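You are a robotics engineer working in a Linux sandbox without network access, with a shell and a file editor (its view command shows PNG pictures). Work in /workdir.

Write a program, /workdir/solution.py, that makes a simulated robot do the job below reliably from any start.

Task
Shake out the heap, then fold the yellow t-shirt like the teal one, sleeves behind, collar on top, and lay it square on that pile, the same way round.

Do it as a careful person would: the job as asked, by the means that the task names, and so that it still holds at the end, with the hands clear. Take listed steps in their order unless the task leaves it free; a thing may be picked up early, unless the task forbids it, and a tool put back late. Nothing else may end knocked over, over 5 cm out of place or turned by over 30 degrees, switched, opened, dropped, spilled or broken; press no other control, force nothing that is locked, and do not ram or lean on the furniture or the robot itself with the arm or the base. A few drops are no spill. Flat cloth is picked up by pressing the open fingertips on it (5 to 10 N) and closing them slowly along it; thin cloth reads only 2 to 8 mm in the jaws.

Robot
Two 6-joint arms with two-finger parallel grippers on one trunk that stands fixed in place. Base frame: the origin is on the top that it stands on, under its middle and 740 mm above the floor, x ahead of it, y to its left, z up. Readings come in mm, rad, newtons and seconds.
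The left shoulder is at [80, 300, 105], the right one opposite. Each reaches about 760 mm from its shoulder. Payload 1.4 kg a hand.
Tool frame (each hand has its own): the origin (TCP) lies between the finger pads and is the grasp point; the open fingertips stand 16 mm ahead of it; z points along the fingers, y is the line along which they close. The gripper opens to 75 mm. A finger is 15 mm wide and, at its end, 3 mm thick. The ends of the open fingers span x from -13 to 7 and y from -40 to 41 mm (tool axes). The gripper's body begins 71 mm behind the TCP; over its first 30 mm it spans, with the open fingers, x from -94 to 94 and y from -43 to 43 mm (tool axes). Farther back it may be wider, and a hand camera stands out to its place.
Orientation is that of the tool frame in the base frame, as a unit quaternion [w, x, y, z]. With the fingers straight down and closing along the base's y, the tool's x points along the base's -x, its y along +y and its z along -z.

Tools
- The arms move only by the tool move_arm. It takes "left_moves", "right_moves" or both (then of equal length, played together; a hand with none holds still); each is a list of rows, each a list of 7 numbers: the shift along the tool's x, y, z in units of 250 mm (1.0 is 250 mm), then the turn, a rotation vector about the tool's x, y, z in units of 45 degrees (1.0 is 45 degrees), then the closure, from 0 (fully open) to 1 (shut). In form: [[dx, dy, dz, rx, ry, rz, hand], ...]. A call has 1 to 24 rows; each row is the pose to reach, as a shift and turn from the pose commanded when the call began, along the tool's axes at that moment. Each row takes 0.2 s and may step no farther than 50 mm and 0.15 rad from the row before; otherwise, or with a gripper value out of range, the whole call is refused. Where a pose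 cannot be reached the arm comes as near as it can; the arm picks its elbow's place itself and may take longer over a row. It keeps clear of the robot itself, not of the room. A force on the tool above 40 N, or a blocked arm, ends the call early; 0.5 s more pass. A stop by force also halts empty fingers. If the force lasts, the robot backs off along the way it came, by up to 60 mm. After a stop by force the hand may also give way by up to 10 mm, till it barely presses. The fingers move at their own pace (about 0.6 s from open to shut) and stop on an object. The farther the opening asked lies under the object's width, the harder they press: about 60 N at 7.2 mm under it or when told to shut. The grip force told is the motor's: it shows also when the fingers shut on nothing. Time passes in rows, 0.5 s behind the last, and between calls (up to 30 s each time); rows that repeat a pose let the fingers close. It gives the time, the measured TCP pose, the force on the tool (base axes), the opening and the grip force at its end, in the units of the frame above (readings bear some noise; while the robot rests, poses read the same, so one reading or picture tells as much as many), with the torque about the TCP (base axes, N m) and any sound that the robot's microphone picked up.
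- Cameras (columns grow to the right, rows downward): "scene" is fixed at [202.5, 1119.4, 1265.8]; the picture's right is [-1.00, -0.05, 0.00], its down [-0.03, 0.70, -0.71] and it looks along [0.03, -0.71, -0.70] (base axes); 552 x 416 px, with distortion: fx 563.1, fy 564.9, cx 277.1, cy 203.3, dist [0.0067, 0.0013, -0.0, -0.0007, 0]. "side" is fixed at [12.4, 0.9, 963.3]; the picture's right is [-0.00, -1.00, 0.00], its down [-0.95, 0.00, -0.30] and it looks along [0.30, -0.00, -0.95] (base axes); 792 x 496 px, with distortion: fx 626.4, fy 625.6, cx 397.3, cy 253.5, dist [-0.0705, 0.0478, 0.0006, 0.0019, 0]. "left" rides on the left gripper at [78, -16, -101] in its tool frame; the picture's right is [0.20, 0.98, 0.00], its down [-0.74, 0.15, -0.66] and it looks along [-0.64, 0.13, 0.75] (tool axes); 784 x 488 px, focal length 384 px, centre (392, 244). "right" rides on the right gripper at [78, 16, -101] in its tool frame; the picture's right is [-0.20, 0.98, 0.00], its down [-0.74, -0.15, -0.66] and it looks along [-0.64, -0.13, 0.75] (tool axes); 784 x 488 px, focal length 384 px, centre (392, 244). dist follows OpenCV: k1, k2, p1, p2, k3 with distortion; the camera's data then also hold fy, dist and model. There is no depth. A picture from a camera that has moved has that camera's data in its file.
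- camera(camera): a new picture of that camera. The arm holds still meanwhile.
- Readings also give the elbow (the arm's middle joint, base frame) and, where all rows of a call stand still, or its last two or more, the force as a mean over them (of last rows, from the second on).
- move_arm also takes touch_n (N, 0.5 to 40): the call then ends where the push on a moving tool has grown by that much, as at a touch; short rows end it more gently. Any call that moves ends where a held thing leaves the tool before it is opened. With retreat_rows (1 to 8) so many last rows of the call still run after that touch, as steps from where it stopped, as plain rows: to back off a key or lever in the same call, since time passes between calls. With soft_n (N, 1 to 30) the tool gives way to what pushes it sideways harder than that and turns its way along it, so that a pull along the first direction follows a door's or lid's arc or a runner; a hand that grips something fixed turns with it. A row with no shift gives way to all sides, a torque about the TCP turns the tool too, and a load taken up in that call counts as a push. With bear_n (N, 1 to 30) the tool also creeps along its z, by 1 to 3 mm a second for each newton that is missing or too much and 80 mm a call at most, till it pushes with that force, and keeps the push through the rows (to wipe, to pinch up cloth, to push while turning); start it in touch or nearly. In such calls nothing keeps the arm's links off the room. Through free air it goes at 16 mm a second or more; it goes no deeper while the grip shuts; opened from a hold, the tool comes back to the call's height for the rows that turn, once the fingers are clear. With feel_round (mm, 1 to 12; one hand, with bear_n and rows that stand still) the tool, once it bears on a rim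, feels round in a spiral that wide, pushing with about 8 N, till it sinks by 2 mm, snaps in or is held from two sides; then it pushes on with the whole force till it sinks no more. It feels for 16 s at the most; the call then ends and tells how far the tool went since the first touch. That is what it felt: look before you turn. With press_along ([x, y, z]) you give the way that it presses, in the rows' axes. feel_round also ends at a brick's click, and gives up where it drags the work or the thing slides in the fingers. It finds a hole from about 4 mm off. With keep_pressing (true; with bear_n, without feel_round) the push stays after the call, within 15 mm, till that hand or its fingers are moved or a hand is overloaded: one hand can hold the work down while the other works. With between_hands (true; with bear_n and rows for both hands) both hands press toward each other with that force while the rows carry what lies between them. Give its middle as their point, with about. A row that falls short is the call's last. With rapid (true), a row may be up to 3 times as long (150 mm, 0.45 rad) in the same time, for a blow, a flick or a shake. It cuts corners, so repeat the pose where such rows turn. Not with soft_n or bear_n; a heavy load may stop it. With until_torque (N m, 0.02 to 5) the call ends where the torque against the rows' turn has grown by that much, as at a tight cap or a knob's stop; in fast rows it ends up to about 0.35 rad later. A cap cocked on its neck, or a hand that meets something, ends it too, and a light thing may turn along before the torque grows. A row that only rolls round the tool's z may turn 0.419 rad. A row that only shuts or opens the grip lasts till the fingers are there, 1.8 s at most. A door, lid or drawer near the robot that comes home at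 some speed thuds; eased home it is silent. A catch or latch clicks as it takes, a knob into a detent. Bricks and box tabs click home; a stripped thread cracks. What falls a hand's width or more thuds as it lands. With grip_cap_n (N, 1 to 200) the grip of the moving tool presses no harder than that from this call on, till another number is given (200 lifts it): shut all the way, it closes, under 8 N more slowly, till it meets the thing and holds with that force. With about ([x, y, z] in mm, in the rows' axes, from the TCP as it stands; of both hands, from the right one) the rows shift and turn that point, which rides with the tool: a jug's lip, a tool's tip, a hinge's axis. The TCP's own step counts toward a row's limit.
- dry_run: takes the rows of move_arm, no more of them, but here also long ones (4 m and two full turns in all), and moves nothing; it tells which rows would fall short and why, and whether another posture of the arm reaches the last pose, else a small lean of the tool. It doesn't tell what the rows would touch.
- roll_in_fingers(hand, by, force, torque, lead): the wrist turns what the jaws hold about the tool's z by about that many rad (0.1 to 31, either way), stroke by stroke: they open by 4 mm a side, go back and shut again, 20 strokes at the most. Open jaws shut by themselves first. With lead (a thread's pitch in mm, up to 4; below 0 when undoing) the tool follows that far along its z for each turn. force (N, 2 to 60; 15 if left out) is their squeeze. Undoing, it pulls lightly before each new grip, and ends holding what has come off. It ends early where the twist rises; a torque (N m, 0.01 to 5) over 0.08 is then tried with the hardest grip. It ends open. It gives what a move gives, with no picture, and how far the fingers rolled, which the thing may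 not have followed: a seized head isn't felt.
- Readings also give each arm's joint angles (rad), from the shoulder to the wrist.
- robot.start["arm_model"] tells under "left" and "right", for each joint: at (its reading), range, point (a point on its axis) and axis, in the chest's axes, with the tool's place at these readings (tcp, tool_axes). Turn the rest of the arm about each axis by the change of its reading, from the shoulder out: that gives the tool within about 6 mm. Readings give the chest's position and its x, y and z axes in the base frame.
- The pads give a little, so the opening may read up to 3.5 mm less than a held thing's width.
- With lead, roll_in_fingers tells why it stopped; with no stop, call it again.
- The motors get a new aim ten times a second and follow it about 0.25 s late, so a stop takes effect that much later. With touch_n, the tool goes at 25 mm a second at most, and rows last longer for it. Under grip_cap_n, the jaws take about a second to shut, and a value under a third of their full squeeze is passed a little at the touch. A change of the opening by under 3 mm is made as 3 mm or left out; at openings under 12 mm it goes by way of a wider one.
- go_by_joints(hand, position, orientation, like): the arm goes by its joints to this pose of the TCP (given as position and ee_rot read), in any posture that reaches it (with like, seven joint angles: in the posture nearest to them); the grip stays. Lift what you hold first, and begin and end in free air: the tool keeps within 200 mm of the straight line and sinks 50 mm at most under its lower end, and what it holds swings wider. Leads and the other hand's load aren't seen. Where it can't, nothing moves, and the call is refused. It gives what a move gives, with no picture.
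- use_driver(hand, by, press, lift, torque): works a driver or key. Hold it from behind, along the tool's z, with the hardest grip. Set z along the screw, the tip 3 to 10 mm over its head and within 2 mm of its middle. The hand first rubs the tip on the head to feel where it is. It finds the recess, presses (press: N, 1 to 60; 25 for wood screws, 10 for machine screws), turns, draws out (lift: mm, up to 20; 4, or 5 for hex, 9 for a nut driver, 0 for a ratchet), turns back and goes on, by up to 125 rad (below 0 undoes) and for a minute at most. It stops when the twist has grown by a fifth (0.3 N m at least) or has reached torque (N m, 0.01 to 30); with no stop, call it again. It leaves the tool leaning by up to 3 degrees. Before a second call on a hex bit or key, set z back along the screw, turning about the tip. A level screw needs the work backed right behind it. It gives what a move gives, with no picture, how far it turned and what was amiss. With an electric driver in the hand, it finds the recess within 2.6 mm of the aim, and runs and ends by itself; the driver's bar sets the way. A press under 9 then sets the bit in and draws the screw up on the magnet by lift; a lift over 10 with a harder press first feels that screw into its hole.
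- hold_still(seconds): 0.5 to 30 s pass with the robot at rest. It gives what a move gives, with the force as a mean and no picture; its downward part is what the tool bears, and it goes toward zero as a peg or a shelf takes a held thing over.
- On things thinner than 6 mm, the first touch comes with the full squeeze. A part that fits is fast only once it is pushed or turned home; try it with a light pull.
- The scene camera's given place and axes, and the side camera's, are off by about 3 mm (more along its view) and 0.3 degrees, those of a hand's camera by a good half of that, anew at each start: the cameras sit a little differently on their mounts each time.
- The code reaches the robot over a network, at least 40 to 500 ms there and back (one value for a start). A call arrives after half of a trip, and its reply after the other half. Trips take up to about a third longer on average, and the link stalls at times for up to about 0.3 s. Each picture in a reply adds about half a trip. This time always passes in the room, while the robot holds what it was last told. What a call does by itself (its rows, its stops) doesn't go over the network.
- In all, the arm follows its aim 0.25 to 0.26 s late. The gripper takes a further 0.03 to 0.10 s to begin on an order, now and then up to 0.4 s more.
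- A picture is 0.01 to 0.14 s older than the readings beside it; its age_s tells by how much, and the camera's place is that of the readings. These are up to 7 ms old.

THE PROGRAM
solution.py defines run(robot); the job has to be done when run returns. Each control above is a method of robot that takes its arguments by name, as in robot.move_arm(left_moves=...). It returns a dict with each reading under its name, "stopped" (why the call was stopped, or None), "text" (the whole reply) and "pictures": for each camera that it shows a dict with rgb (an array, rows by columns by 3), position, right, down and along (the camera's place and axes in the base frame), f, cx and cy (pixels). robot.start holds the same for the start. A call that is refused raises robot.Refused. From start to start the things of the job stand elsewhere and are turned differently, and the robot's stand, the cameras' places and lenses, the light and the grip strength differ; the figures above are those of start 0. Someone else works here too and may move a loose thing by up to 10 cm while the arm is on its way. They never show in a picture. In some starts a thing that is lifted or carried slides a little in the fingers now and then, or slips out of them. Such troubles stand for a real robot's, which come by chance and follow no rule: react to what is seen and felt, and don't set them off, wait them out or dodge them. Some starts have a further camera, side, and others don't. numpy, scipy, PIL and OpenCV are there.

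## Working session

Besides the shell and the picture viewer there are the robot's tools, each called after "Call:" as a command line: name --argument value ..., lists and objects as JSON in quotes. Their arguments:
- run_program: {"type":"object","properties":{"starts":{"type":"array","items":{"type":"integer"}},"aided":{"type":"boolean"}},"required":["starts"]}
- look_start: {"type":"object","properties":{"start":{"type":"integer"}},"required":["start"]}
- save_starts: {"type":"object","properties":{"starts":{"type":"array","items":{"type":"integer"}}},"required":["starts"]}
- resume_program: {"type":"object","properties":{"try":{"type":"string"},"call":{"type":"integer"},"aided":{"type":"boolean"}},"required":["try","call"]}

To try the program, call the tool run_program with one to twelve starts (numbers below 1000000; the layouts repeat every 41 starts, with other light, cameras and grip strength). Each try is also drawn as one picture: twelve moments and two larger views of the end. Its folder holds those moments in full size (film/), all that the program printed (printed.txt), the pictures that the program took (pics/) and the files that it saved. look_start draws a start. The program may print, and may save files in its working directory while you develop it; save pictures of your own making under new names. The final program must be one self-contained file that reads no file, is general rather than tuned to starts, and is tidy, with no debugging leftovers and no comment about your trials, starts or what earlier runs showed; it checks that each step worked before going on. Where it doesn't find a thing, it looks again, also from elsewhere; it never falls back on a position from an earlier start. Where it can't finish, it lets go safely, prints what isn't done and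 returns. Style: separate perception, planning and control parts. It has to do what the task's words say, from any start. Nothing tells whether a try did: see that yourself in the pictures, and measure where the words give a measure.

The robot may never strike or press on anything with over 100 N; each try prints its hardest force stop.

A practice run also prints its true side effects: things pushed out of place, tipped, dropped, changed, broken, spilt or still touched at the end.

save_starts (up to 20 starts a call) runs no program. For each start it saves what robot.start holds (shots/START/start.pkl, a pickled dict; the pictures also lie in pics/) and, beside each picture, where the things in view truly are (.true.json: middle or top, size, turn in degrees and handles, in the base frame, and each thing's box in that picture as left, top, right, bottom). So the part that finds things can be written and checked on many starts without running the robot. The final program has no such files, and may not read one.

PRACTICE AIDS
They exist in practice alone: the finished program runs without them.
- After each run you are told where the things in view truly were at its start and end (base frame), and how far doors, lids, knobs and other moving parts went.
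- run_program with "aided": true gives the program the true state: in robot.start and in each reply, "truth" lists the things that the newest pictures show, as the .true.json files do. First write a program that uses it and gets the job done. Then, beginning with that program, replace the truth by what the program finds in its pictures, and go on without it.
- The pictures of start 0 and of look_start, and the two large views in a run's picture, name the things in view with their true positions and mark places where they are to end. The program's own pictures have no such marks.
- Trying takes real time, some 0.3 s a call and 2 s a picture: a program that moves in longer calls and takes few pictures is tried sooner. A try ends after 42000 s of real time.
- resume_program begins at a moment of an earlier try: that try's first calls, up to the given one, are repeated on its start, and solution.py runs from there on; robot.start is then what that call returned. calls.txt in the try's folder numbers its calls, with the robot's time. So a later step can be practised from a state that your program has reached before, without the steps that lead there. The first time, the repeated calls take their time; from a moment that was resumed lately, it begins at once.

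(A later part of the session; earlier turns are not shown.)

```bash
cd /workdir && cat src/50_job.py dev/hook.py dev/v1.py
```

```text
# ----------------------------------------------------------------------------------------------
# The job
# ----------------------------------------------------------------------------------------------

class Job:
    """Looks, chooses the next plan, has it carried out and checks what came of it."""

    ATTEMPTS, SPREADING_STEPS, STROKES = 4, 16, 6
    TEAL_HEIGHT, LAID_HEIGHT = PILE_HEIGHT - 6.0, PILE_HEIGHT + 16.0

    def __init__(self, robot):
        self.body = Body(robot)
        self.hands = Hands(self.body)
        self.spreading, self.folding = Spreading(self.body.arms), Folding(self.body.arms)
        self.stacking, self.shifting = Stacking(self.body.arms), Shifting(self.body.arms)
        self.cameras = [camera for camera in ("side", "scene") if camera in robot.start["pictures"]]
        self.pile = self.home = None
        self.left_to_do = "the yellow t-shirt is not shaken out"

    def do(self):
        for attempt in range(self.ATTEMPTS):
            if self.home is not None:
                self.clear_pile()
            packet = self.fold(*self.spread())
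            if packet is not None and self.stack(packet):
                self.left_to_do = "the pile is not back in its place"
                if not self.return_pile():
                    raise GiveUp("it can't be pushed there")
                return
        raise GiveUp("the attempts are used up")

    def wind_up(self):
        """Let go of everything and leave the pile where it belongs."""
        self.hands.rise(HANDS)
        if self.home is not None:
            self.return_pile()
        self.hands.park()

    # Looking

    def look(self, height=4.0):
        """The yellow shirt on the table."""
        self.hands.park()
        for camera in self.cameras * 2:
            cloth = Cloth([self.body.picture(camera)], is_yellow, height)
            if cloth.found:
                return cloth
        raise GiveUp("the yellow t-shirt is nowhere in view")

    def look_left(self, colour, height):
        """The left arm hides some of the pile's side wherever it is, so two pictures are put together."""
        self.hands.uncover_pile()
        first = self.body.picture(self.cameras[0])
        self.hands.park()
        return Cloth([first, self.body.picture(self.cameras[0])], colour, height)

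    def search_pile(self):
        """Roughly where the pile is, as the left hand's camera shows it."""
        pictures = self.hands.survey("left", [(340.0, 400.0), (280.0, 520.0), (200.0, 440.0)])
        teal = Cloth(pictures, is_teal, self.TEAL_HEIGHT)
        if not teal.found:
            raise GiveUp("the pile is nowhere in view")
        return Box(teal.points.mean(0), -AHEAD, Cut.FOLDED_LENGTH, Cut.FOLDED_WIDTH)

    # Carrying out a plan

    def take(self, plan, cloth):
        """Pinch as planned, unless the cloth has been moved meanwhile."""
        if not self.hands.hover(plan) or cloth.has_moved(self.body.picture(self.cameras[0])):
            return False
        if self.hands.pinch(plan):
            return True
        self.hands.rise(plan.grasps)
        return False

    def perform(self, plan, cloth):
        if plan is None:
            return False
        done = self.take(plan, cloth)
        if done:
            done = self.hands.follow(plan, plan.path)
            self.hands.let_go(plan.away)
        self.body.move(plan.retreat)
        return done

    # Shaking out

    def spread(self):
        """Shake the shirt out till it lies ready for folding; gives the cloth and where its pattern lies."""
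        self.left_to_do, history = "the yellow t-shirt is not shaken out", []
        for _ in range(self.SPREADING_STEPS):
            cloth = self.look()
            placing = cloth.matcher.fit(Cut.BODY)
            if self.lies_ready(cloth, placing):
                return cloth, placing
            plan = next((plan for plan in self.spreading_plans(cloth, placing, history) if plan is not None), None)
            if plan is None:
                raise GiveUp("the shirt lies out of reach")
            self.perform(plan, cloth)
            history.append(plan.name)
        raise GiveUp("the shirt doesn't come to lie flat")

    @staticmethod
    def lies_ready(cloth, placing):
        offset = placing.origin - Spreading.HEM_PLACE
        return (placing.score > 0.8 and not cloth.shows_print() and abs(heading(placing.up)) < deg(10)
                and -20 < offset[0] < 25 and abs(offset[1]) < 28)

    def spreading_plans(self, cloth, body, history):
        """The plans that may bring the shirt on, the most promising first."""
        hem, top = cloth.matcher.fit(Cut.HEM), cloth.matcher.fit(Cut.TOP)
        known = body if body.score > 0.8 else top if top.score > 0.72 else None
        sleeves = []
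        if known is not None:
            for side in (-1, 1) if cloth.shows_print() else (1, -1):
                outward = unit(known.at(Cut.CUFF_TOP, side) - known.at((380.0, 0.0)))
                sleeves.append(cloth.outermost(known.at((320.0, 235.0), side), outward))
            if sleeves[0][1] < sleeves[1][1] - 100:
                yield self.spreading.drag(cloth, sleeves[0])
        if hem.score > 0.85 and cloth.shows_hem(hem) and history[-3:].count("hem") < 3:
            yield self.spreading.by_hem(cloth, hem)
        if history[-3:].count("ends") < 3:
            ends = sleeves or cloth.ends()
            if np.linalg.norm(ends[0] - ends[1]) > 370:
                yield self.spreading.by_ends(cloth, ends)
        corners = cloth.corners()
        for corner in np.roll(corners, -(history[-1:] == ["drag"]), axis=0):
            yield self.spreading.drag(cloth, corner)

    # Folding

    def fold(self, cloth, placing):
        """Fold both sides in and the hem up; gives the folded shirt's box, or None if it isn't neat."""
        self.left_to_do = "the yellow t-shirt is not folded"
        for side in (1, -1):
            if not self.perform(self.folding.side(cloth, placing, side), cloth):
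                return None
            cloth = self.look()
            placing = cloth.matcher.refine(placing, Cut.BODY.where(lambda u, v: (v < 70) & (side * v < 70)))
        strip = cloth.box(placing.up)
        if not strip.measures(410.0, 192.0, 40.0) or not self.perform(self.folding.half(cloth, strip), cloth):
            return None
        cloth = self.look(12.0)
        packet = cloth.box(strip.up)
        if not packet.measures(210.0, 192.0, 40.0) or not self.perform(self.folding.fetch(packet), cloth):
            return None
        packet = self.look(12.0).box(direction(self.folding.FETCH_HEADING))
        return packet if packet.measures(232.0, 192.0, 35.0) else None

    # Stacking

    def stack(self, packet):
        """Draw the pile within reach and lay the folded shirt on it; tells whether it lies there neatly."""
        self.left_to_do = "the yellow t-shirt is folded but not on the pile"
        self.fetch_pile()
        cloth = self.look(12.0)
        packet = cloth.box(packet.up)
        hold, plan = self.stacking.lift(cloth, packet)
        if not self.take(plan, cloth):
            return False
        self.left_to_do = "the yellow t-shirt doesn't lie neatly on the pile"
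        if not (self.hands.follow(plan, plan.path) and self.hands.follow(plan, self.stacking.lay(hold, packet, self.pile))
                and self.body.move(self.stacking.smooth(hold, packet, self.pile))):
            self.hands.rise(HANDS)
        laid = self.look_left(is_yellow, self.LAID_HEIGHT)
        return laid.found and laid.shows_print() and max(laid.strays_from(self.pile)) < 24

    def fetch_pile(self):
        """Draw the pile to where both hands reach it, and note where it stood."""
        self.pile = self.home = self.look_left(is_teal, self.TEAL_HEIGHT).folded_box()
        if self.home is None:
            self.home = self.search_pile()
            stroke, self.pile = self.shifting.draw(self.home, self.shifting.working_place(self.home))
            self.body.move(stroke)
            seen = self.look_left(is_teal, self.TEAL_HEIGHT).folded_box()
            if seen is None:
                raise GiveUp("the pile can't be made out")
            self.pile, self.home = seen, replace(seen, middle=seen.middle + self.home.middle - self.pile.middle)
        self.shift_pile(self.shifting.draw, self.shifting.working_place(self.home), is_teal, self.TEAL_HEIGHT)

    def shift_pile(self, stroke, goal, colour, height, angle=10.0):
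        """Stroke the pile toward the goal for as long as it follows, looking each time where it has got to."""
        for _ in range(self.STROKES):
            before = self.pile
            planned = None if before.is_near(goal, 20.0, deg(angle)) else stroke(before, goal)
            if planned is None:
                return
            way, expected = planned
            if not self.body.move(way):
                self.hands.rise(["left"])
            self.pile = self.look_left(colour, height).folded_box(unit(before.up + expected.up)) or expected
            if self.pile.is_near(before, 4.0, deg(2)):
                return

    def return_pile(self):
        """Push the pile back to where it stood; tells whether it is there."""
        self.shift_pile(self.shifting.push, self.home, is_yellow, self.LAID_HEIGHT, 18.0)
        return self.pile.is_near(self.home, 42.0, deg(25))

    def clear_pile(self):
        """Take a badly laid shirt off the pile, and put the pile back to make room."""
        for _ in range(3):
            cloth = self.look_left(is_yellow, PILE_HEIGHT)
            if not cloth.found or self.pile.distances(cloth.points).min() > 0:
                break
            self.perform(self.spreading.take_off(cloth, self.pile), cloth)
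        self.pile = self.look_left(is_teal, self.TEAL_HEIGHT).folded_box(self.pile.up) or self.pile
        self.shift_pile(self.shifting.draw, self.home, is_teal, self.TEAL_HEIGHT)
        self.home = None


def run(robot):
    job = Job(robot)
    try:
        job.do()
        print("The yellow t-shirt lies folded on the pile.")
    except (GiveUp, robot.Refused) as reason:
        print(f"Not done: {job.left_to_do} ({reason}).")
        with suppress(GiveUp, robot.Refused):
            job.wind_up()

import os, time, json, pickle, sys, traceback
_LOG=open('log.txt','a')
def log(*a):
    print(*[np.round(x,1).tolist() if isinstance(x,np.ndarray) else (round(x,2) if isinstance(x,float) else x) for x in a],file=_LOG,flush=True)
START=int(''.join(c for c in os.getcwd().split('start')[-1].split('_')[0] if c.isdigit()) or 0)
class Spy:
    def __init__(s,r):
        s._r=r; s.start=r.start; s.Refused=r.Refused; s.n=0; s.truth=None; s.t0=time.time(); s._truth(r.start)
    def _truth(s,out):
        for t in out.get('truth') or []:
            if 'yellow' in t['name']: s.truth=t
    def __getattr__(s,name):
        f=getattr(s._r,name)
        def g(**kw):
            t=time.time()
            try: out=f(**kw)
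            except Exception as e:
                log('REFUSED',name,str(e)[:300]); raise
            s.n+=1; s._truth(out)
            if name=='camera':
                T=s.truth or {}
                log(f"#{s.n} t={out.get('time')} cam {kw['camera']} open={T.get('lies_open')} top={T.get('top_z')} own={T.get('own_corners')} neck={T.get('neck')}".replace('.0,',',').replace('.0]',']'))
            elif name!='dry_run':
                hs=[h for h in HANDS if h+'_moves' in kw or kw.get('hand')==h]
                log(f"#{s.n} t={out['time']} real {time.time()-t:.0f} {name} n={len(kw.get(hs[0]+'_moves',[])) if hs else 0}",*[f"| {h[0]} {np.round(out[h+'_position']).astype(int).tolist()} gap {out[h+'_finger_gap']}/{out[h+'_finger_force']:.0f} F {np.round(out[h+'_ft_force']).astype(int).tolist()}" for h in hs],out['stopped'] or '',*[l for l in out['text'].split('\n') if (':' not in l[:60] and not l.startswith('stopped') or 'sound' in l or 'short' in l) and 'joints allow' not in l])
            return out
        return g
def keep(name,rgb): cv2.imwrite(name+'.png',np.ascontiguousarray(rgb[...,::-1]))
D=np.radians
def _wrap(cls,name,after):
    f=getattr(cls,name)
    def g(self,*a,**k):
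        out=f(self,*a,**k); after(self,out,*a); return out
    setattr(cls,name,g)
def _box(b): return None if b is None else f"mid {np.round(b.middle).tolist()} up {np.degrees(heading(b.up)):.0f} L {b.length:.0f} W {b.width:.0f} over {b.overhang:.0f}"
_names={id(Cut.BODY):'BODY',id(Cut.HEM):'HEM',id(Cut.TOP):'TOP',id(Cut.FOLDED):'FOLDED'}
_wrap(Matcher,'fit',lambda s,p,part,*a: log('fit',_names.get(id(part)),p.score,p.origin,round(np.degrees(heading(p.up)))))
_wrap(Cloth,'box',lambda s,b,*a: log('box',_box(b)))
_wrap(Cloth,'folded_box',lambda s,b,*a: log('pile',_box(b)))
_wrap(Cloth,'has_moved',lambda s,m,*a: m and log('MOVED'))
_wrap(Hands,'hover',lambda s,ok,p: log('PLAN',p.name,ok,{h:(np.round(g.pose.position[:2]).tolist(),round(np.degrees(yaw_of(g.pose.axes))),round(np.degrees(np.arccos(min(1,-g.pose.axes[2,2]))))) for h,g in p.grasps.items()}))
_wrap(Hands,'pinch',lambda s,ok,p,*a: log('pinch',ok,[s.body.gap(h) for h in p.grasps]))
_wrap(Hands,'follow',lambda s,ok,p,*a: log('follow',ok,[s.body.gap(h) for h in p.grasps]))
_look=Job.look
def _logged_look(self,*a):
    c=_look(self,*a); log('LOOK'); return c
Job.look=_logged_look
_run=run
def run(robot):
    try: _run(Spy(robot))
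    except Exception: log(traceback.format_exc()); raise
_init=Job.__init__
def _init2(self,robot):
    _init(self,robot)
    if robot.start['time']: self.cameras=['side','scene']
Job.__init__=_init2
def _profile(c,p):
    U=(c.points-p.origin)@p.up; V=(c.points-p.origin)@p.across
    log('profile',p.origin,round(np.degrees(heading(p.up))),[(int(V[abs(U-u)<8].max()),int(V[abs(U-u)<8].min())) for u in (30,130,230,310,380) if (abs(U-u)<8).any()])
_refine=Matcher.refine
def _r(self,placing,part,stiffness=None):
    if stiffness is not None: return _refine(self,placing,part,stiffness)
    p=_refine(self,placing,part); _profile(self.rim,p); return p
Matcher.refine=_r
PICS=set()
_follow=Hands.follow
def _f(self,plan,path):
    if plan.name in PICS and path is plan.path:
        for h in plan.grasps: self.body.picture(h)
    ok=_follow(self,plan,path)
    if plan.name in PICS:
        self.body.picture('scene' if plan.name=='lift' else 'left')
    return ok
Hands.follow=_f

def _pb(b): return (round(b.middle[0]),round(b.middle[1]),round(np.degrees(heading(-b.up))))
def _teal(job):
    T=getattr(job.body.robot,'_last',[])
    return [(t['name'].split()[1],np.round(t['centre'][:2]).tolist(),round(t['yaw']-90)) for t in T if 'folded' in t['name']]
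_t=Spy._truth
def _tr(s,out):
    _t(s,out)
    if out.get('truth'): s._last=out['truth']
Spy._truth=_tr
_wrap(Job,'look_left',lambda s,c,col,*a: (log('LOOK' if col is is_yellow else 'PILE'),log('TRUE',_teal(s))))
_wrap(Cloth,'strays_from',lambda s,o,p: (log('STRAYS',*map(float,o)),s.box(p.up)))
for _n in ('draw','push'): _wrap(Shifting,_n,lambda s,w,p,g,_n=_n: log('STROKE',_n,'from',_pb(p),'to',w and _pb(w[1]),'goal',_pb(g)))
_wrap(Job,'stack',lambda s,ok,*a: log('RES',ok))
_wrap(Job,'return_pile',lambda s,ok,*a: log('BACK',ok,_box(s.pile),_box(s.home)))
Job.ATTEMPTS=1; Job.SPREADING_STEPS=10
def _final(job):
    if job.home is not None:
        job.hands.survey('left',[np.minimum(job.pile.middle,(400,520))]); log('TRUE',_teal(job)); job.hands.park()
_do=Job.do
def _d(job):
    _do(job); _final(job)
Job.do=_d
_wu=Job.wind_up
def _w(job):
    _wu(job); _final(job)
Job.wind_up=_w
```

```bash
cd /workdir && sed -n 70,135p src/30_plans.py
```

```text
                at(start + 0.7 * along, 90, 0.8), at(end, 28, 1)]
        return Plan("drag", {hand: grasp}, path, {hand: 28.0 * unit(along)}, bite=38.0)

    def take_off(self, cloth, pile):
        """Lift the shirt off the pile, high enough to trail nowhere, and put it down on the free side of the table."""
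        arm = self.arms["left"]
        depth = Map.read(ndimage.distance_transform_edt(cloth.mask), cloth.points) * Map.CELL
        beyond = pile.distances(cloth.points)
        merit = np.minimum(depth, 40.0) - 100.0 * (np.abs(beyond) < 35.0) - 0.05 * np.linalg.norm(cloth.points - cloth.points.mean(0), axis=1)
        best = np.argmax(merit)
        point = cloth.points[best]
        grasp = arm.grasp(point, direction(arm.bearing(point) + np.pi / 2), floor=PILE_HEIGHT * (beyond[best] < 0))
        if grasp is None:
            return None
        places = [at_height(point, 150.0), (390.0, 200.0, 420.0), (350.0, -150.0, 400.0), (330.0, -170.0, 70.0)]
        path = [Waypoint({"left": arm.stance(place, arm.bearing(place))}) for place in places]
        return Plan("take off", {"left": grasp}, path, {"left": (0.0, 0.0)}, bite=50.0)

    def by_ends(self, cloth, ends):
        """Shake the shirt by two ends, such as the sleeves."""
        left, right = sorted(ends, key=lambda point: -point[1])
        width = min(np.linalg.norm(left - right) - 38.0, 435.0)
        inward = {"left": cloth.inward(left), "right": cloth.inward(right)}
        return self._hang("ends", {"left": left, "right": right}, inward, width, 350.0, (192.0, -38.0), shake=True)

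    def by_hem(self, cloth, placing):
        """Hang the shirt by the corners of its hem."""
        corners, inward = {}, {}
        for hand, side in zip(HANDS, sorted((1, -1), key=lambda side: -side * placing.across[1])):
            inward[hand] = unit(placing.up - side * placing.across)
            corners[hand] = cloth.outermost(placing.at(Cut.HEM_CORNER, side), -inward[hand], 30.0)
        return self._hang("hem", corners, inward, 296.0, Cut.LENGTH, self.HEM_PLACE + [24.0, 0.0], shake=False)

    def _hang(self, name, corners, inward, width, length, end, shake):
        """Lift the shirt taut between the hands, take it out over the table's edge and draw it back to `end`."""
        points = {hand: corners[hand] + 14.0 * inward[hand] for hand in HANDS}
        between = points["left"] - points["right"]
        if unit(between)[1] < 0.4:
            return None
        turns_over = (inward["left"] + inward["right"]) @ left_of(between) > 0
        grasps, yaws = {}, {}
        for hand, side in SIDE.items():
            slant = wrap(2 * (heading(inward[hand]) + np.pi / 2 - heading(between))) / 2
            line, y = heading(between) + slant, end[1] + side * width / 2
            turns = np.pi / 2 - line + np.array([0.0, -slant if turns_over else slant])
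            later = [((450.0, y), turns[0]), ((end[0], y), turns[1])]
            grasps[hand] = self.arms[hand].grasp(points[hand], inward[hand], later)
            if grasps[hand] is None:
                return None
            yaws[hand] = grasps[hand].ideal_yaw + turns

        def at(x, z, part=0.0, apart=width, level=False, **pace):
            poses = {}
            for hand, side in SIDE.items():
                arm, place = self.arms[hand], np.array([x, end[1] + side * apart / 2, z])
                poses[hand] = arm.stance(place, np.dot((1 - part, part), yaws[hand]), least_lean=88.0 * level)
            return Waypoint(poses, **pace)

        top, first_x = length + 35.0, np.clip((points["left"][0] + points["right"][0]) / 2 - 80.0, 300.0, 400.0)
        path = [at(first_x, 260, apart=min(width, np.linalg.norm(between)) - 10), at(420, top, level=True)]
        if shake:
            path += [at(420 + x, top + z, level=True, rows=1, rapid=True)
                     for x, z in ((50, -60), (-50, 20), (50, -60), (-50, 20), (0, 0))]
        beyond = TABLE_END + 45.0
        path += [at(beyond, top - 30), at(beyond, 170), at(480, 80, 0.3), at(300, 45, 0.7), at(end[0], 26, 1)]
        away = {hand: (0.0, side * 24.0) if shake else (-20.0, side * 16.0) for hand, side in SIDE.items()}
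```

```bash
cd /workdir && cat src/10_vision.py src/15_shirt.py
```

```text
# ----------------------------------------------------------------------------------------------
# Perception: cameras and colours
# ----------------------------------------------------------------------------------------------

def project(picture, points):
    """Pixels of points in the base frame; those behind the camera land far outside."""
    offset = np.asarray(points, float) - picture["position"]
    depth = offset @ picture["along"]
    x, y = (offset @ picture[axis] / np.maximum(depth, 1.0) for axis in ("right", "down"))
    hidden = (depth <= 1.0) | (x * x + y * y > 2.0)
    if picture.get("dist") is not None:
        k1, k2, p1, p2, k3 = picture["dist"]
        r2 = x * x + y * y
        gain = 1 + r2 * (k1 + r2 * (k2 + r2 * k3))
        x, y = (x * gain + 2 * p1 * x * y + p2 * (r2 + 2 * x * x),
                y * gain + 2 * p2 * x * y + p1 * (r2 + 2 * y * y))
    pixels = np.stack([picture["f"] * x + picture["cx"], picture.get("fy", picture["f"]) * y + picture["cy"]], -1)
    pixels[hidden] = -1e4
    return pixels


class Map:
    """A grid over the table as seen from above: rows run along -x and columns along -y."""

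    FAR, NEAR, LEFT, RIGHT, CELL = 600.0, 0.0, 760.0, -520.0, 1.5
    SHAPE = (int((FAR - NEAR) / CELL), int((LEFT - RIGHT) / CELL))

    @classmethod
    def points(cls, cells):
        """Base x, y of (row, column) pairs."""
        return np.array([cls.FAR, cls.LEFT]) - cls.CELL * np.asarray(cells, float)

    @classmethod
    def cells(cls, points):
        return (np.array([cls.FAR, cls.LEFT]) - np.asarray(points, float)[..., :2]) / cls.CELL

    @classmethod
    def read(cls, layer, points):
        """The values of a layer of the map at these points."""
        cells = np.moveaxis(cls.cells(np.atleast_2d(points)), -1, 0)
        return ndimage.map_coordinates(layer.astype(np.float32), cells, order=1)

    @classmethod
    def grid(cls):
        return cls.points(np.moveaxis(np.indices(cls.SHAPE), 0, -1))

    @classmethod
    def draw(cls, picture, height):
        """The picture laid on the level plane at this height, and which cells it covers."""
        pixels = project(picture, np.dstack([cls.grid(), np.full(cls.SHAPE, height)])).astype(np.float32)
        rgb = cv2.remap(picture["rgb"], pixels[..., 0], pixels[..., 1], cv2.INTER_CUBIC)
        rows, columns = picture["rgb"].shape[:2]
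        return rgb, np.all((pixels >= 1) & (pixels <= [columns - 2, rows - 2]), axis=-1)


def chroma(rgb):
    """Log ratios red/green and green/blue, which hardly change with light and shade."""
    log = np.log(cv2.GaussianBlur(rgb.astype(np.float32), (0, 0), 0.8) + 4.0)
    return log[..., 0] - log[..., 1], log[..., 1] - log[..., 2]


def is_yellow(rgb):
    red, yellow = chroma(rgb)
    return (yellow - 0.6 * red > 0.46) & (red > -0.15)


def is_teal(rgb):
    red, yellow = chroma(rgb)
    return (red < -0.25) & (np.abs(yellow) < 0.35)


def is_blue(rgb):
    return chroma(rgb)[1] < -0.3


def dark_lines(rgb):
    """How strongly each cell lies on a thin dark line, such as a seam."""
    log = np.log(rgb[..., :2].astype(np.float32).sum(-1) + 4.0)
    rr, rc, cc = (ndimage.gaussian_filter(log, 1.0, order=order) for order in ((2, 0), (1, 1), (0, 2)))
    return (rr + cc) / 2 + np.hypot((rr - cc) / 2, rc)


def largest_part(mask):
    labels, count = ndimage.label(mask)
    if count == 0:
        return mask
    return labels == 1 + np.argmax(np.bincount(labels.ravel())[1:])


# ----------------------------------------------------------------------------------------------
# Perception: outlines and the shirt's pattern
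# ----------------------------------------------------------------------------------------------

@dataclass
class Outline:
    """Evenly spaced points of a rim, with their outward normals."""

    points: np.ndarray
    normals: np.ndarray

    @classmethod
    def of_polygon(cls, polygon, spacing=4.0):
        polygon = np.asarray(polygon, float)
        if cv2.contourArea(polygon.astype(np.float32), True) < 0:
            polygon = polygon[::-1]
        closed = np.vstack([polygon, polygon[:1]])
        way = np.r_[0, np.cumsum(np.linalg.norm(np.diff(closed, axis=0), axis=1))]
        points = np.stack([np.interp(np.arange(0, way[-1], spacing), way, closed[:, k]) for k in range(2)], -1)
        along = np.roll(points, -2, 0) - np.roll(points, 2, 0)
        return cls(points, along[:, ::-1] * [1, -1] / np.maximum(np.linalg.norm(along, axis=1, keepdims=True), 1e-6))

    @classmethod
    def of_half(cls, half):
        """The outline that is made of this half and its mirror image."""
        return cls.of_polygon(np.vstack([half, np.array(half)[::-1] * [1, -1]]))

    @classmethod
    def of_mask(cls, mask):
        contours = cv2.findContours(mask.astype(np.uint8), cv2.RETR_EXTERNAL, cv2.CHAIN_APPROX_NONE)[0]
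        cells = max(contours, key=len)[:, 0, ::-1].astype(float)
        return cls.of_polygon(Map.points(ndimage.gaussian_filter1d(cells, 1.5, axis=0, mode="wrap")))

    def where(self, test):
        """The part whose two coordinates pass the test."""
        chosen = test(*self.points.T)
        return Outline(self.points[chosen], self.normals[chosen])


class Cut:
    """The shirt's pattern: u runs toward the collar and v to the left, from the hem's middle (folded: its own)."""

    HALF_WIDTH, LENGTH, HEM_SEAM = 160.0, 436.0, 15.0
    FOLDED_LENGTH, FOLDED_WIDTH = 229.0, 189.0
    HEM_CORNER, ARMPIT, SHOULDER = (0.0, HALF_WIDTH), (257.0, HALF_WIDTH), (401.0, 134.0)
    CUFF_LOW, CUFF_TOP = (247.0, 199.0), (331.0, 248.0)
    NECK = [(429.0, 60.0), (LENGTH, 52.0), (426.0, 37.0)]
    WHOLE = Outline.of_half([HEM_CORNER, ARMPIT, CUFF_LOW, CUFF_TOP, (368.0, 198.0), SHOULDER, *NECK])
    HEM = WHOLE.where(lambda u, v: u < 130)
    TOP = WHOLE.where(lambda u, v: u > 240)
    BODY = WHOLE.where(lambda u, v: (u < 235) | (np.abs(v) < 140))
    FOLDED = Outline.of_half([(-109, 40), (-106, 72), (-96, 84), (86, 89), (100, 63), (110, 50), (101, 24)])


@dataclass
class Placing:
    """Where the pattern lies: a point (u, v) of it is at origin + axes @ (u, v)."""

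    origin: np.ndarray
    axes: np.ndarray
    score: float = 0.0

    def at(self, point, side=1):
        return self.origin + (np.asarray(point, float) * [1, side]) @ self.axes.T

    @property
    def up(self):
        return unit(self.axes[:, 0])

    @property
    def across(self):
        return left_of(self.up)


class Matcher:
    """Fits parts of the pattern to a rim."""

    NORMAL_WEIGHT = 14.0

    def __init__(self, rim):
        self.rim = rim
        self.tree = cKDTree(np.c_[rim.points, self.NORMAL_WEIGHT * rim.normals])

    def fit(self, part, stiffness=3.0, up=None):
        """The best place for the part, its collar pointing about along `up` if that is given."""
        angles = deg(np.arange(0, 360, 6)) if up is None else heading(up) + deg(np.arange(-24, 25, 6))
        fits = [self.refine(guess, part, stiffness) for guess in self._guesses(part, angles)]
        return max(fits, key=lambda placing: placing.score, default=Placing(np.zeros(2), np.eye(2)))

    def _guesses(self, part, angles, cell=12.0, count=8):
        """Pairs of rim points that face the same way vote for where the pattern lies."""
        points, normals = part.points[::2], part.normals[::2]
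        middle, found = points.mean(0), []
        for angle in angles:
            turn = np.array([direction(angle), left_of(direction(angle))]).T
            ours, theirs = np.nonzero(normals @ turn.T @ self.rim.normals.T > 0.94)
            if len(ours) == 0:
                continue
            cells = np.round((self.rim.points[theirs] - (points[ours] - middle) @ turn.T) / cell).astype(int)
            low = cells.min(0)
            votes = np.zeros(np.ptp(cells, axis=0) + 1)
            np.add.at(votes, tuple((cells - low).T), 1)
            votes = ndimage.gaussian_filter(votes, 0.7, mode="constant")
            best = np.unravel_index(np.argmax(votes), votes.shape)
            found.append(Placing((best + low) * cell - turn @ middle, turn, votes[best]))
        return sorted(found, key=lambda placing: -placing.score)[:count]

    def misses(self, placing, part):
        """For each point of the part: how far off the rim is, and which point of it is nearest."""
        return self.tree.query(np.c_[placing.at(part.points), self.NORMAL_WEIGHT * part.normals @ placing.axes.T])

    def refine(self, placing, part, stiffness=3.0):
        """Slide, turn and slightly shear the pattern till the part lies on the rim."""
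        middle = part.points.mean(0)
        spread = (part.points - middle) / 100.0
        values = np.r_[placing.at(middle), 100.0 * placing.axes.ravel()]
        rigid = np.vstack([0.3 * np.eye(6), stiffness * np.array([[0, 0, 1, 0, 0, -1], [0, 0, 0, 1, 1, 0]]) / 2 ** 0.5])
        for reach in (20, 20, 14, 14, 10, 10, 7, 7):
            misses, nearest = self.misses(placing, part)
            normals, targets = self.rim.normals[nearest], self.rim.points[nearest]
            weights = 1 / (1 + (misses / reach) ** 4)
            terms = np.c_[normals, normals[:, :1] * spread, normals[:, 1:] * spread] * weights[:, None]
            cos, sin = unit([values[2] + values[5], values[4] - values[3]])
            scale = stiffness * np.array([0, 0, cos, -sin, sin, cos]) / 2 ** 0.5
            values = np.linalg.lstsq(
                np.vstack([terms, rigid, scale]),
                np.r_[np.sum(normals * targets, 1) * weights, 0.3 * values, 0, 0, 100.0 * stiffness * 2 ** 0.5],
                rcond=None)[0]
            axes = values[2:].reshape(2, 2) / 100.0
            placing = Placing(values[:2] - axes @ middle, axes)
        return replace(placing, score=float(np.mean(self.misses(placing, part)[0] < 9.0)))


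@dataclass
class Box:
    """The rectangle of a folded shirt; `up` points to its collar."""

    middle: np.ndarray
    up: np.ndarray
    length: float
    width: float
    overhang: float = 0.0

    @property
    def across(self):
        return left_of(self.up)

    def at(self, along, across=0.0):
        return self.middle + along * self.up + across * self.across

    def distances(self, points):
        """How far the points lie outside the rectangle; negative within it."""
        local = np.abs((points - self.middle) @ np.array([self.up, self.across]).T)
        return (local - [self.length / 2, self.width / 2]).max(-1)

    def measures(self, length, width, tolerance):
        """Whether it has about this size, with nothing sticking far out."""
        return max(abs(self.length - length), abs(self.width - width), self.overhang) < tolerance

    def is_near(self, other, distance, angle):
        return np.linalg.norm(self.middle - other.middle) < distance and self.up @ other.up > np.cos(angle)

    def offsets(self, other):
        """How far the middles of this box's four edges lie from the other's, across those edges."""
        shift = self.middle - other.middle
        return np.array([shift @ axis + sign * (ours - theirs) / 2 for sign in (1, -1) for axis, ours, theirs in
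                         ((other.up, self.length, other.length), (other.across, self.width, other.width))])


# ----------------------------------------------------------------------------------------------
# Perception: the cloth on the table
# ----------------------------------------------------------------------------------------------

class Cloth:
    """A shirt of one colour as one or more pictures show it, taken to lie at one height."""

    LEAST_AREA = 4000.0

    def __init__(self, pictures, colour, height):
        self.colour, self.height = colour, height
        views = [Map.draw(picture, height) for picture in pictures]
        self.rgb = views[-1][0]
        self.seen = np.any([seen for _, seen in views], axis=0)
        coloured = np.any([colour(rgb) & seen for rgb, seen in views], axis=0)
        self.mask = ndimage.binary_fill_holes(largest_part(ndimage.binary_opening(coloured, iterations=2)))
        self.points = Map.points(np.argwhere(self.mask))
        self.area = len(self.points) * Map.CELL ** 2

    @property
    def found(self):
        return self.area > self.LEAST_AREA

    @cached_property
    def rim(self):
        """The outline, without the stretches where the pictures end."""
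        inside = ndimage.binary_erosion(self.seen, iterations=4, border_value=1)
        return Outline.of_mask(self.mask).where(lambda x, y: Map.read(inside, np.c_[x, y]) > 0.5)

    @cached_property
    def matcher(self):
        return Matcher(self.rim)

    def has_moved(self, picture):
        """Whether a later picture shows this cloth where it was not; hidden parts don't count."""
        rgb, seen = Map.draw(picture, self.height)
        away = ndimage.distance_transform_edt(~self.mask) * Map.CELL
        fresh = self.colour(rgb) & seen & (away > 10) & (away < 110) & (Map.grid()[..., 0] < TABLE_END)
        return ndimage.binary_opening(fresh, iterations=2).sum() * Map.CELL ** 2 > 600

    def covers(self, points):
        return Map.read(self.mask, points) > 0.5

    def shows_print(self):
        return (is_blue(self.rgb) & self.mask).sum() * Map.CELL ** 2 > 700

    def shows_hem(self, placing):
        """Whether the hem's seam runs along the pattern's hem; a folded edge has none."""
        v, u = np.meshgrid(np.linspace(-125, 125, 50), np.arange(Cut.HEM_SEAM - 8, Cut.HEM_SEAM + 20, 1.0))
        lines = dark_lines(self.rgb)
        near, plain = (Map.read(lines, placing.at(np.dstack([u + shift, v]))).reshape(len(u), 10, 5).mean(2).max(0)
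                       for shift in (0, 50))
        return np.mean(near > 1.8 * np.median(plain)) > 0.75

    def inward(self, point, radius=35.0):
        """The way into the cloth from a point of its rim."""
        distances = np.linalg.norm(self.points - point, axis=1)
        return unit(self.points[distances < distances.min() + radius].mean(0) - point)

    def edge(self, near, inward):
        """Where a line through a place near the rim enters the cloth."""
        probe = near + np.arange(-40.0, 60.0)[:, None] * inward
        return probe[np.argmax(self.covers(probe))]

    def outermost(self, near, outward, radius=50.0):
        """Of the rim's points near a place, the one that lies farthest out."""
        distances = np.linalg.norm(self.rim.points - near, axis=1)
        points = self.rim.points[distances < distances.min() + radius]
        return points[np.argmax(points @ outward)]

    def corners(self):
        """The rim's corners, the sharpest first."""
        fill = Map.read(ndimage.gaussian_filter(self.mask.astype(np.float32), 22.0 / Map.CELL), self.rim.points)
        corners = []
        for point in self.rim.points[np.argsort(fill)][:len(fill) // 2]:
            if all(np.linalg.norm(point - other) > 70 for other in corners):
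                corners.append(point)
        return corners

    def ends(self):
        """The two points that lie farthest apart."""
        gaps = np.linalg.norm(self.rim.points[:, None] - self.rim.points, axis=-1)
        return self.rim.points[list(np.unravel_index(np.argmax(gaps), gaps.shape))]

    def box(self, up):
        """The rectangle round the cloth whose length runs about along `up`."""
        for reach in (0.5, 0.3):
            angles = wrap(4 * (np.arctan2(*self.rim.normals.T[::-1]) - heading(up))) / 4
            up = direction(heading(up) + np.median(angles[np.abs(angles) < reach]))
        edges, overhangs = [], []
        for outward, share in ((up, 95), (-up, 70), (left_of(up), 70), (-left_of(up), 70)):
            reaches = self.rim.points @ outward
            facing = (self.rim.normals @ outward > 0.7) & (reaches > np.median(self.points @ outward))
            edges.append(np.percentile(reaches[facing], share) if facing.any() else reaches.max())
            overhangs.append(reaches.max() - edges[-1])
        middle = (up * (edges[0] - edges[1]) + left_of(up) * (edges[2] - edges[3])) / 2
        return Box(middle, up, edges[0] + edges[1], edges[2] + edges[3], max(overhangs))

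    def folded_box(self, up=None):
        """The rectangle of a folded shirt, its collar found by the neck's notch; None if too little of one shows."""
        def in_view(placing):
            return Map.read(self.seen, placing.at(Cut.FOLDED.points)) > 0.5

        def closeness(placing):
            return np.mean(np.exp(-(self.matcher.misses(placing, Cut.FOLDED)[0][in_view(placing)] / 5.0) ** 2))

        if not self.found:
            return None
        ups = [direction(angle) for angle in deg(np.arange(0, 360, 45))] if up is None else [up]
        fits = [self.matcher.fit(Cut.FOLDED, 12.0, up) for up in ups]
        fits = [fit for fit in fits if in_view(fit).mean() > 0.4 and fit.score > 0.4 * in_view(fit).mean()]
        best = max(fits, key=closeness, default=None)
        return best and Box(best.origin, best.up, Cut.FOLDED_LENGTH, Cut.FOLDED_WIDTH)

    def strays_from(self, pile):
        """How far the rim gets from the outline of a folded shirt that lies there: outward, and inward."""
        local = (self.rim.points - pile.middle) @ np.array([pile.up, pile.across]).T
        outline = Cut.FOLDED.points.astype(np.float32)
        inside = [cv2.pointPolygonTest(outline, (float(u), float(v)), True) for u, v in local]
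        return pile.distances(self.rim.points).max(), max(inside)
```

```bash
cd /workdir && cat tmp/end.py tmp/hem.py dev/view.py dev/e14.py dev/mk.sh; python3 tmp/end.py "045*"; ls runs | tail -15
```

```text
import sys; sys.path.insert(0,'/workdir/dev')
from view import *
r=runs(sys.argv[1])[0]
o=[o for o in shots(r) if o['kind']=='LOOK' ][-1] if any(o['kind']=='LOOK' for o in shots(r)) else shots(r)[-1]
x,y=np.mean([p[:2] for p in o['own'][2:]],0)
a=draw(o,0.6,xr=(x-110,x+220),yr=(y-165,y+165),z=62)
fs=sorted(glob.glob(r+'/pics/*_left.png')+glob.glob(r+'/pics/*_right.png'))[-4:]
b=[cv2.resize(cv2.imread(f)[...,::-1],(440,275)) for f in fs]
if b:
    b=tile(b,2); a=np.hstack([a[:550],np.pad(b,((0,max(0,550-len(b))),(0,0),(0,0)))[:len(a[:550])]])
save('/workdir/tmp/a.png',a)
import sys; sys.path.insert(0,'/workdir/dev')
from view import *
ims=[]
for run in runs(sys.argv[1]):
    S=[o for o in shots(run) if o['kind']=='LOOK']
    k=[i for i,o in enumerate(S) if o['plan'].startswith('side')]
    if len(k)<2: continue
    ims+=[draw(o,1.0,xr=(85,255),yr=(-190,220)) for o in S[k[0]-1:k[0]+2]]
save('/workdir/tmp/a.png',tile(ims,3))
"""python3 dev/view.py RUNGLOB COLS [slice] [res] [kind]: the parked looks of tries, labelled with the plan before each"""
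import sys,re,os; sys.path.insert(0,'/workdir/dev')
from util import *
def shots(run):
    fs=[f for f in sorted(glob.glob(f'{run}/pics/*_side.png')) if not os.path.basename(f).startswith('000')]
    L=open(f'{run}/log.txt').read().split('\n'); out=[]; plan='start'
    for i,l in enumerate(L):
        if l.startswith('PLAN'): plan=l.split()[1]
        if l.startswith(('pinch False','follow False','MOVED')) or (l.startswith('PLAN') and l.split()[2]=='False'): plan+='!'+l[0]
        m=re.match(r'#(\d+) .*cam side open=(\S+) top=(\S+) own=(.*) neck=(.*)',l)
        if m: out.append(dict(n=int(m[1]),own=eval(m[4]),neck=eval(m[5]),plan=plan,kind=L[i+1].split(' ')[0] if L[i+1][:4] in('LOOK','PILE') else 'hover'))
    for f,o in zip(fs[len(fs)-len(out):],out): o['f']=f; o['run']=run.split('start')[-1]
    return out
def draw(o,res,xr=(70,590),yr=(-400,290),z=5):
    im=ortho(loadpic(o['f']),z=z,xr=xr,yr=yr,res=res).copy()
    if o['own']:
        for p,c in zip(o['own']+[o['neck']],[(255,0,0)]*2+[(0,0,255)]*2+[(0,160,0)]): cv2.circle(im,(int((yr[1]-p[1])/res),int((xr[1]-p[0])/res)),3,c,1,cv2.LINE_AA)
    cv2.putText(im,f"{o['run']} #{o['n']} {o['plan']}",(2,11),0,0.42,(0,0,0),1,cv2.LINE_AA); return im
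def runs(pat): return [r for p in pat.split(',') for r in sorted(glob.glob(f'/workdir/runs/{p}')) if os.path.exists(r+'/log.txt')]
if __name__=='__main__':
    n=int(sys.argv[2]); sl=eval('slice('+sys.argv[3]+')'); res=float(sys.argv[4]); ims=[]
    for run in runs(sys.argv[1]):
        S=[o for o in shots(run) if o['kind']=='LOOK']
        if len(sys.argv)>5:
            k=[i for i,o in enumerate(S) if o['plan'].startswith('side')]
            row=[draw(o,res,yr=(-250,250)) for o in (S[k[0]-1:] if k else [])[sl]]
        else: row=[draw(o,res) for o in S[sl]]
        ims+=row
        if len(sys.argv)<=6:
            while row and len(ims)%n: ims.append(np.zeros_like(row[0]))
    save('/workdir/tmp/a.png',tile(ims,n))
Job.ATTEMPTS=1; Job.SPREADING_STEPS=1
Job.lies_ready=staticmethod(lambda c,p: True)
PICS.update(['half','lift'])
#!/bin/bash
cd /workdir; cat src/*.py dev/hook.py "$@" > solution.py; python3 -m py_compile solution.py; date
044_start6007
044_start77777
044_start9010
045_start14
045_start19
045_start21
045_start28
045_start3
045_start31
045_start33
045_start38
045_start43
045_start5
045_start7
045_start9
```

```bash
cd /workdir && sed -n 135,175p src/30_plans.py; python3 dev/view.py "045*" 7 "0,7" 2.6 f
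```

```text
        away = {hand: (0.0, side * 24.0) if shake else (-20.0, side * 16.0) for hand, side in SIDE.items()}
        return Plan(name, grasps, path, away, bite=42.0)


class Folding:
    """Plans that fold the flat shirt, which lies face down with its collar away from the robot."""

    FOLD_LINE = {"near": 86.0, "far": 92.0}
    SLACK = {"near": 16.0, "far": 26.0}
    TILT, NEAR_YAW, END_YAW = 8.0, 64.0, -35.0
    HEM_SHORT, HALF_INSET = 82.0, 7.0
    FETCH_PLACE, FETCH_HEADING = np.array([172.0, 38.0]), deg(-10)

    def __init__(self, arms):
        self.arms = arms

    def side(self, cloth, placing, side):
        """Fold one side in: its own arm takes it by the sleeve, the other one reaches over to the hem's corner."""
        far, near = HANDS[::side]
        bite, outward, up = 46.0, side * placing.across, heading(placing.up)
        inward = {near: direction(up + side * deg(self.NEAR_YAW - 90)), far: direction(up - side * deg(125))}
        corner = cloth.outermost(placing.at(Cut.HEM_CORNER, side), outward - placing.up, 30.0)
        edges = {near: corner - 6.0 * outward, far: self._sleeve_edge(cloth, placing, side)}
        starts, ends = {}, {}
        for hand, role, u in ((near, "near", 25.0), (far, "far", 350.0)):
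            starts[hand] = edges[hand] + (bite - 10.0) * inward[hand]
            flap = (starts[hand] - placing.at((u, 0.0))) @ outward - self.FOLD_LINE[role]
            ends[hand] = starts[hand] - (2 * flap - self.SLACK[role]) * outward
        points = {h: starts[h] - bite / 2 * inward[h] for h in HANDS}
        grasp = self.arms[far].grasp(points[far], inward[far], [(ends[far], side * deg(65))], deg(self.TILT))
        if grasp is None:
            return None

        def near_pose(position, part):
            """The wrist leans back, away from the other arm."""
            yaw, toward = deg(np.dot((1 - part, part), ((self.NEAR_YAW, self.NEAR_YAW), (self.END_YAW, 80.0))))
            return Pose(position, tool_axes(up + side * yaw, deg(28), up + side * toward), SHUT)

        path = [Waypoint({near: near_pose(arc(starts[near], ends[near], part, 32.0, 0.8), part),
                          far: self.arms[far].stance(arc(starts[far], ends[far], part, 34.0, 0.8),
                                                     grasp.yaw + part * side * deg(65))})
```

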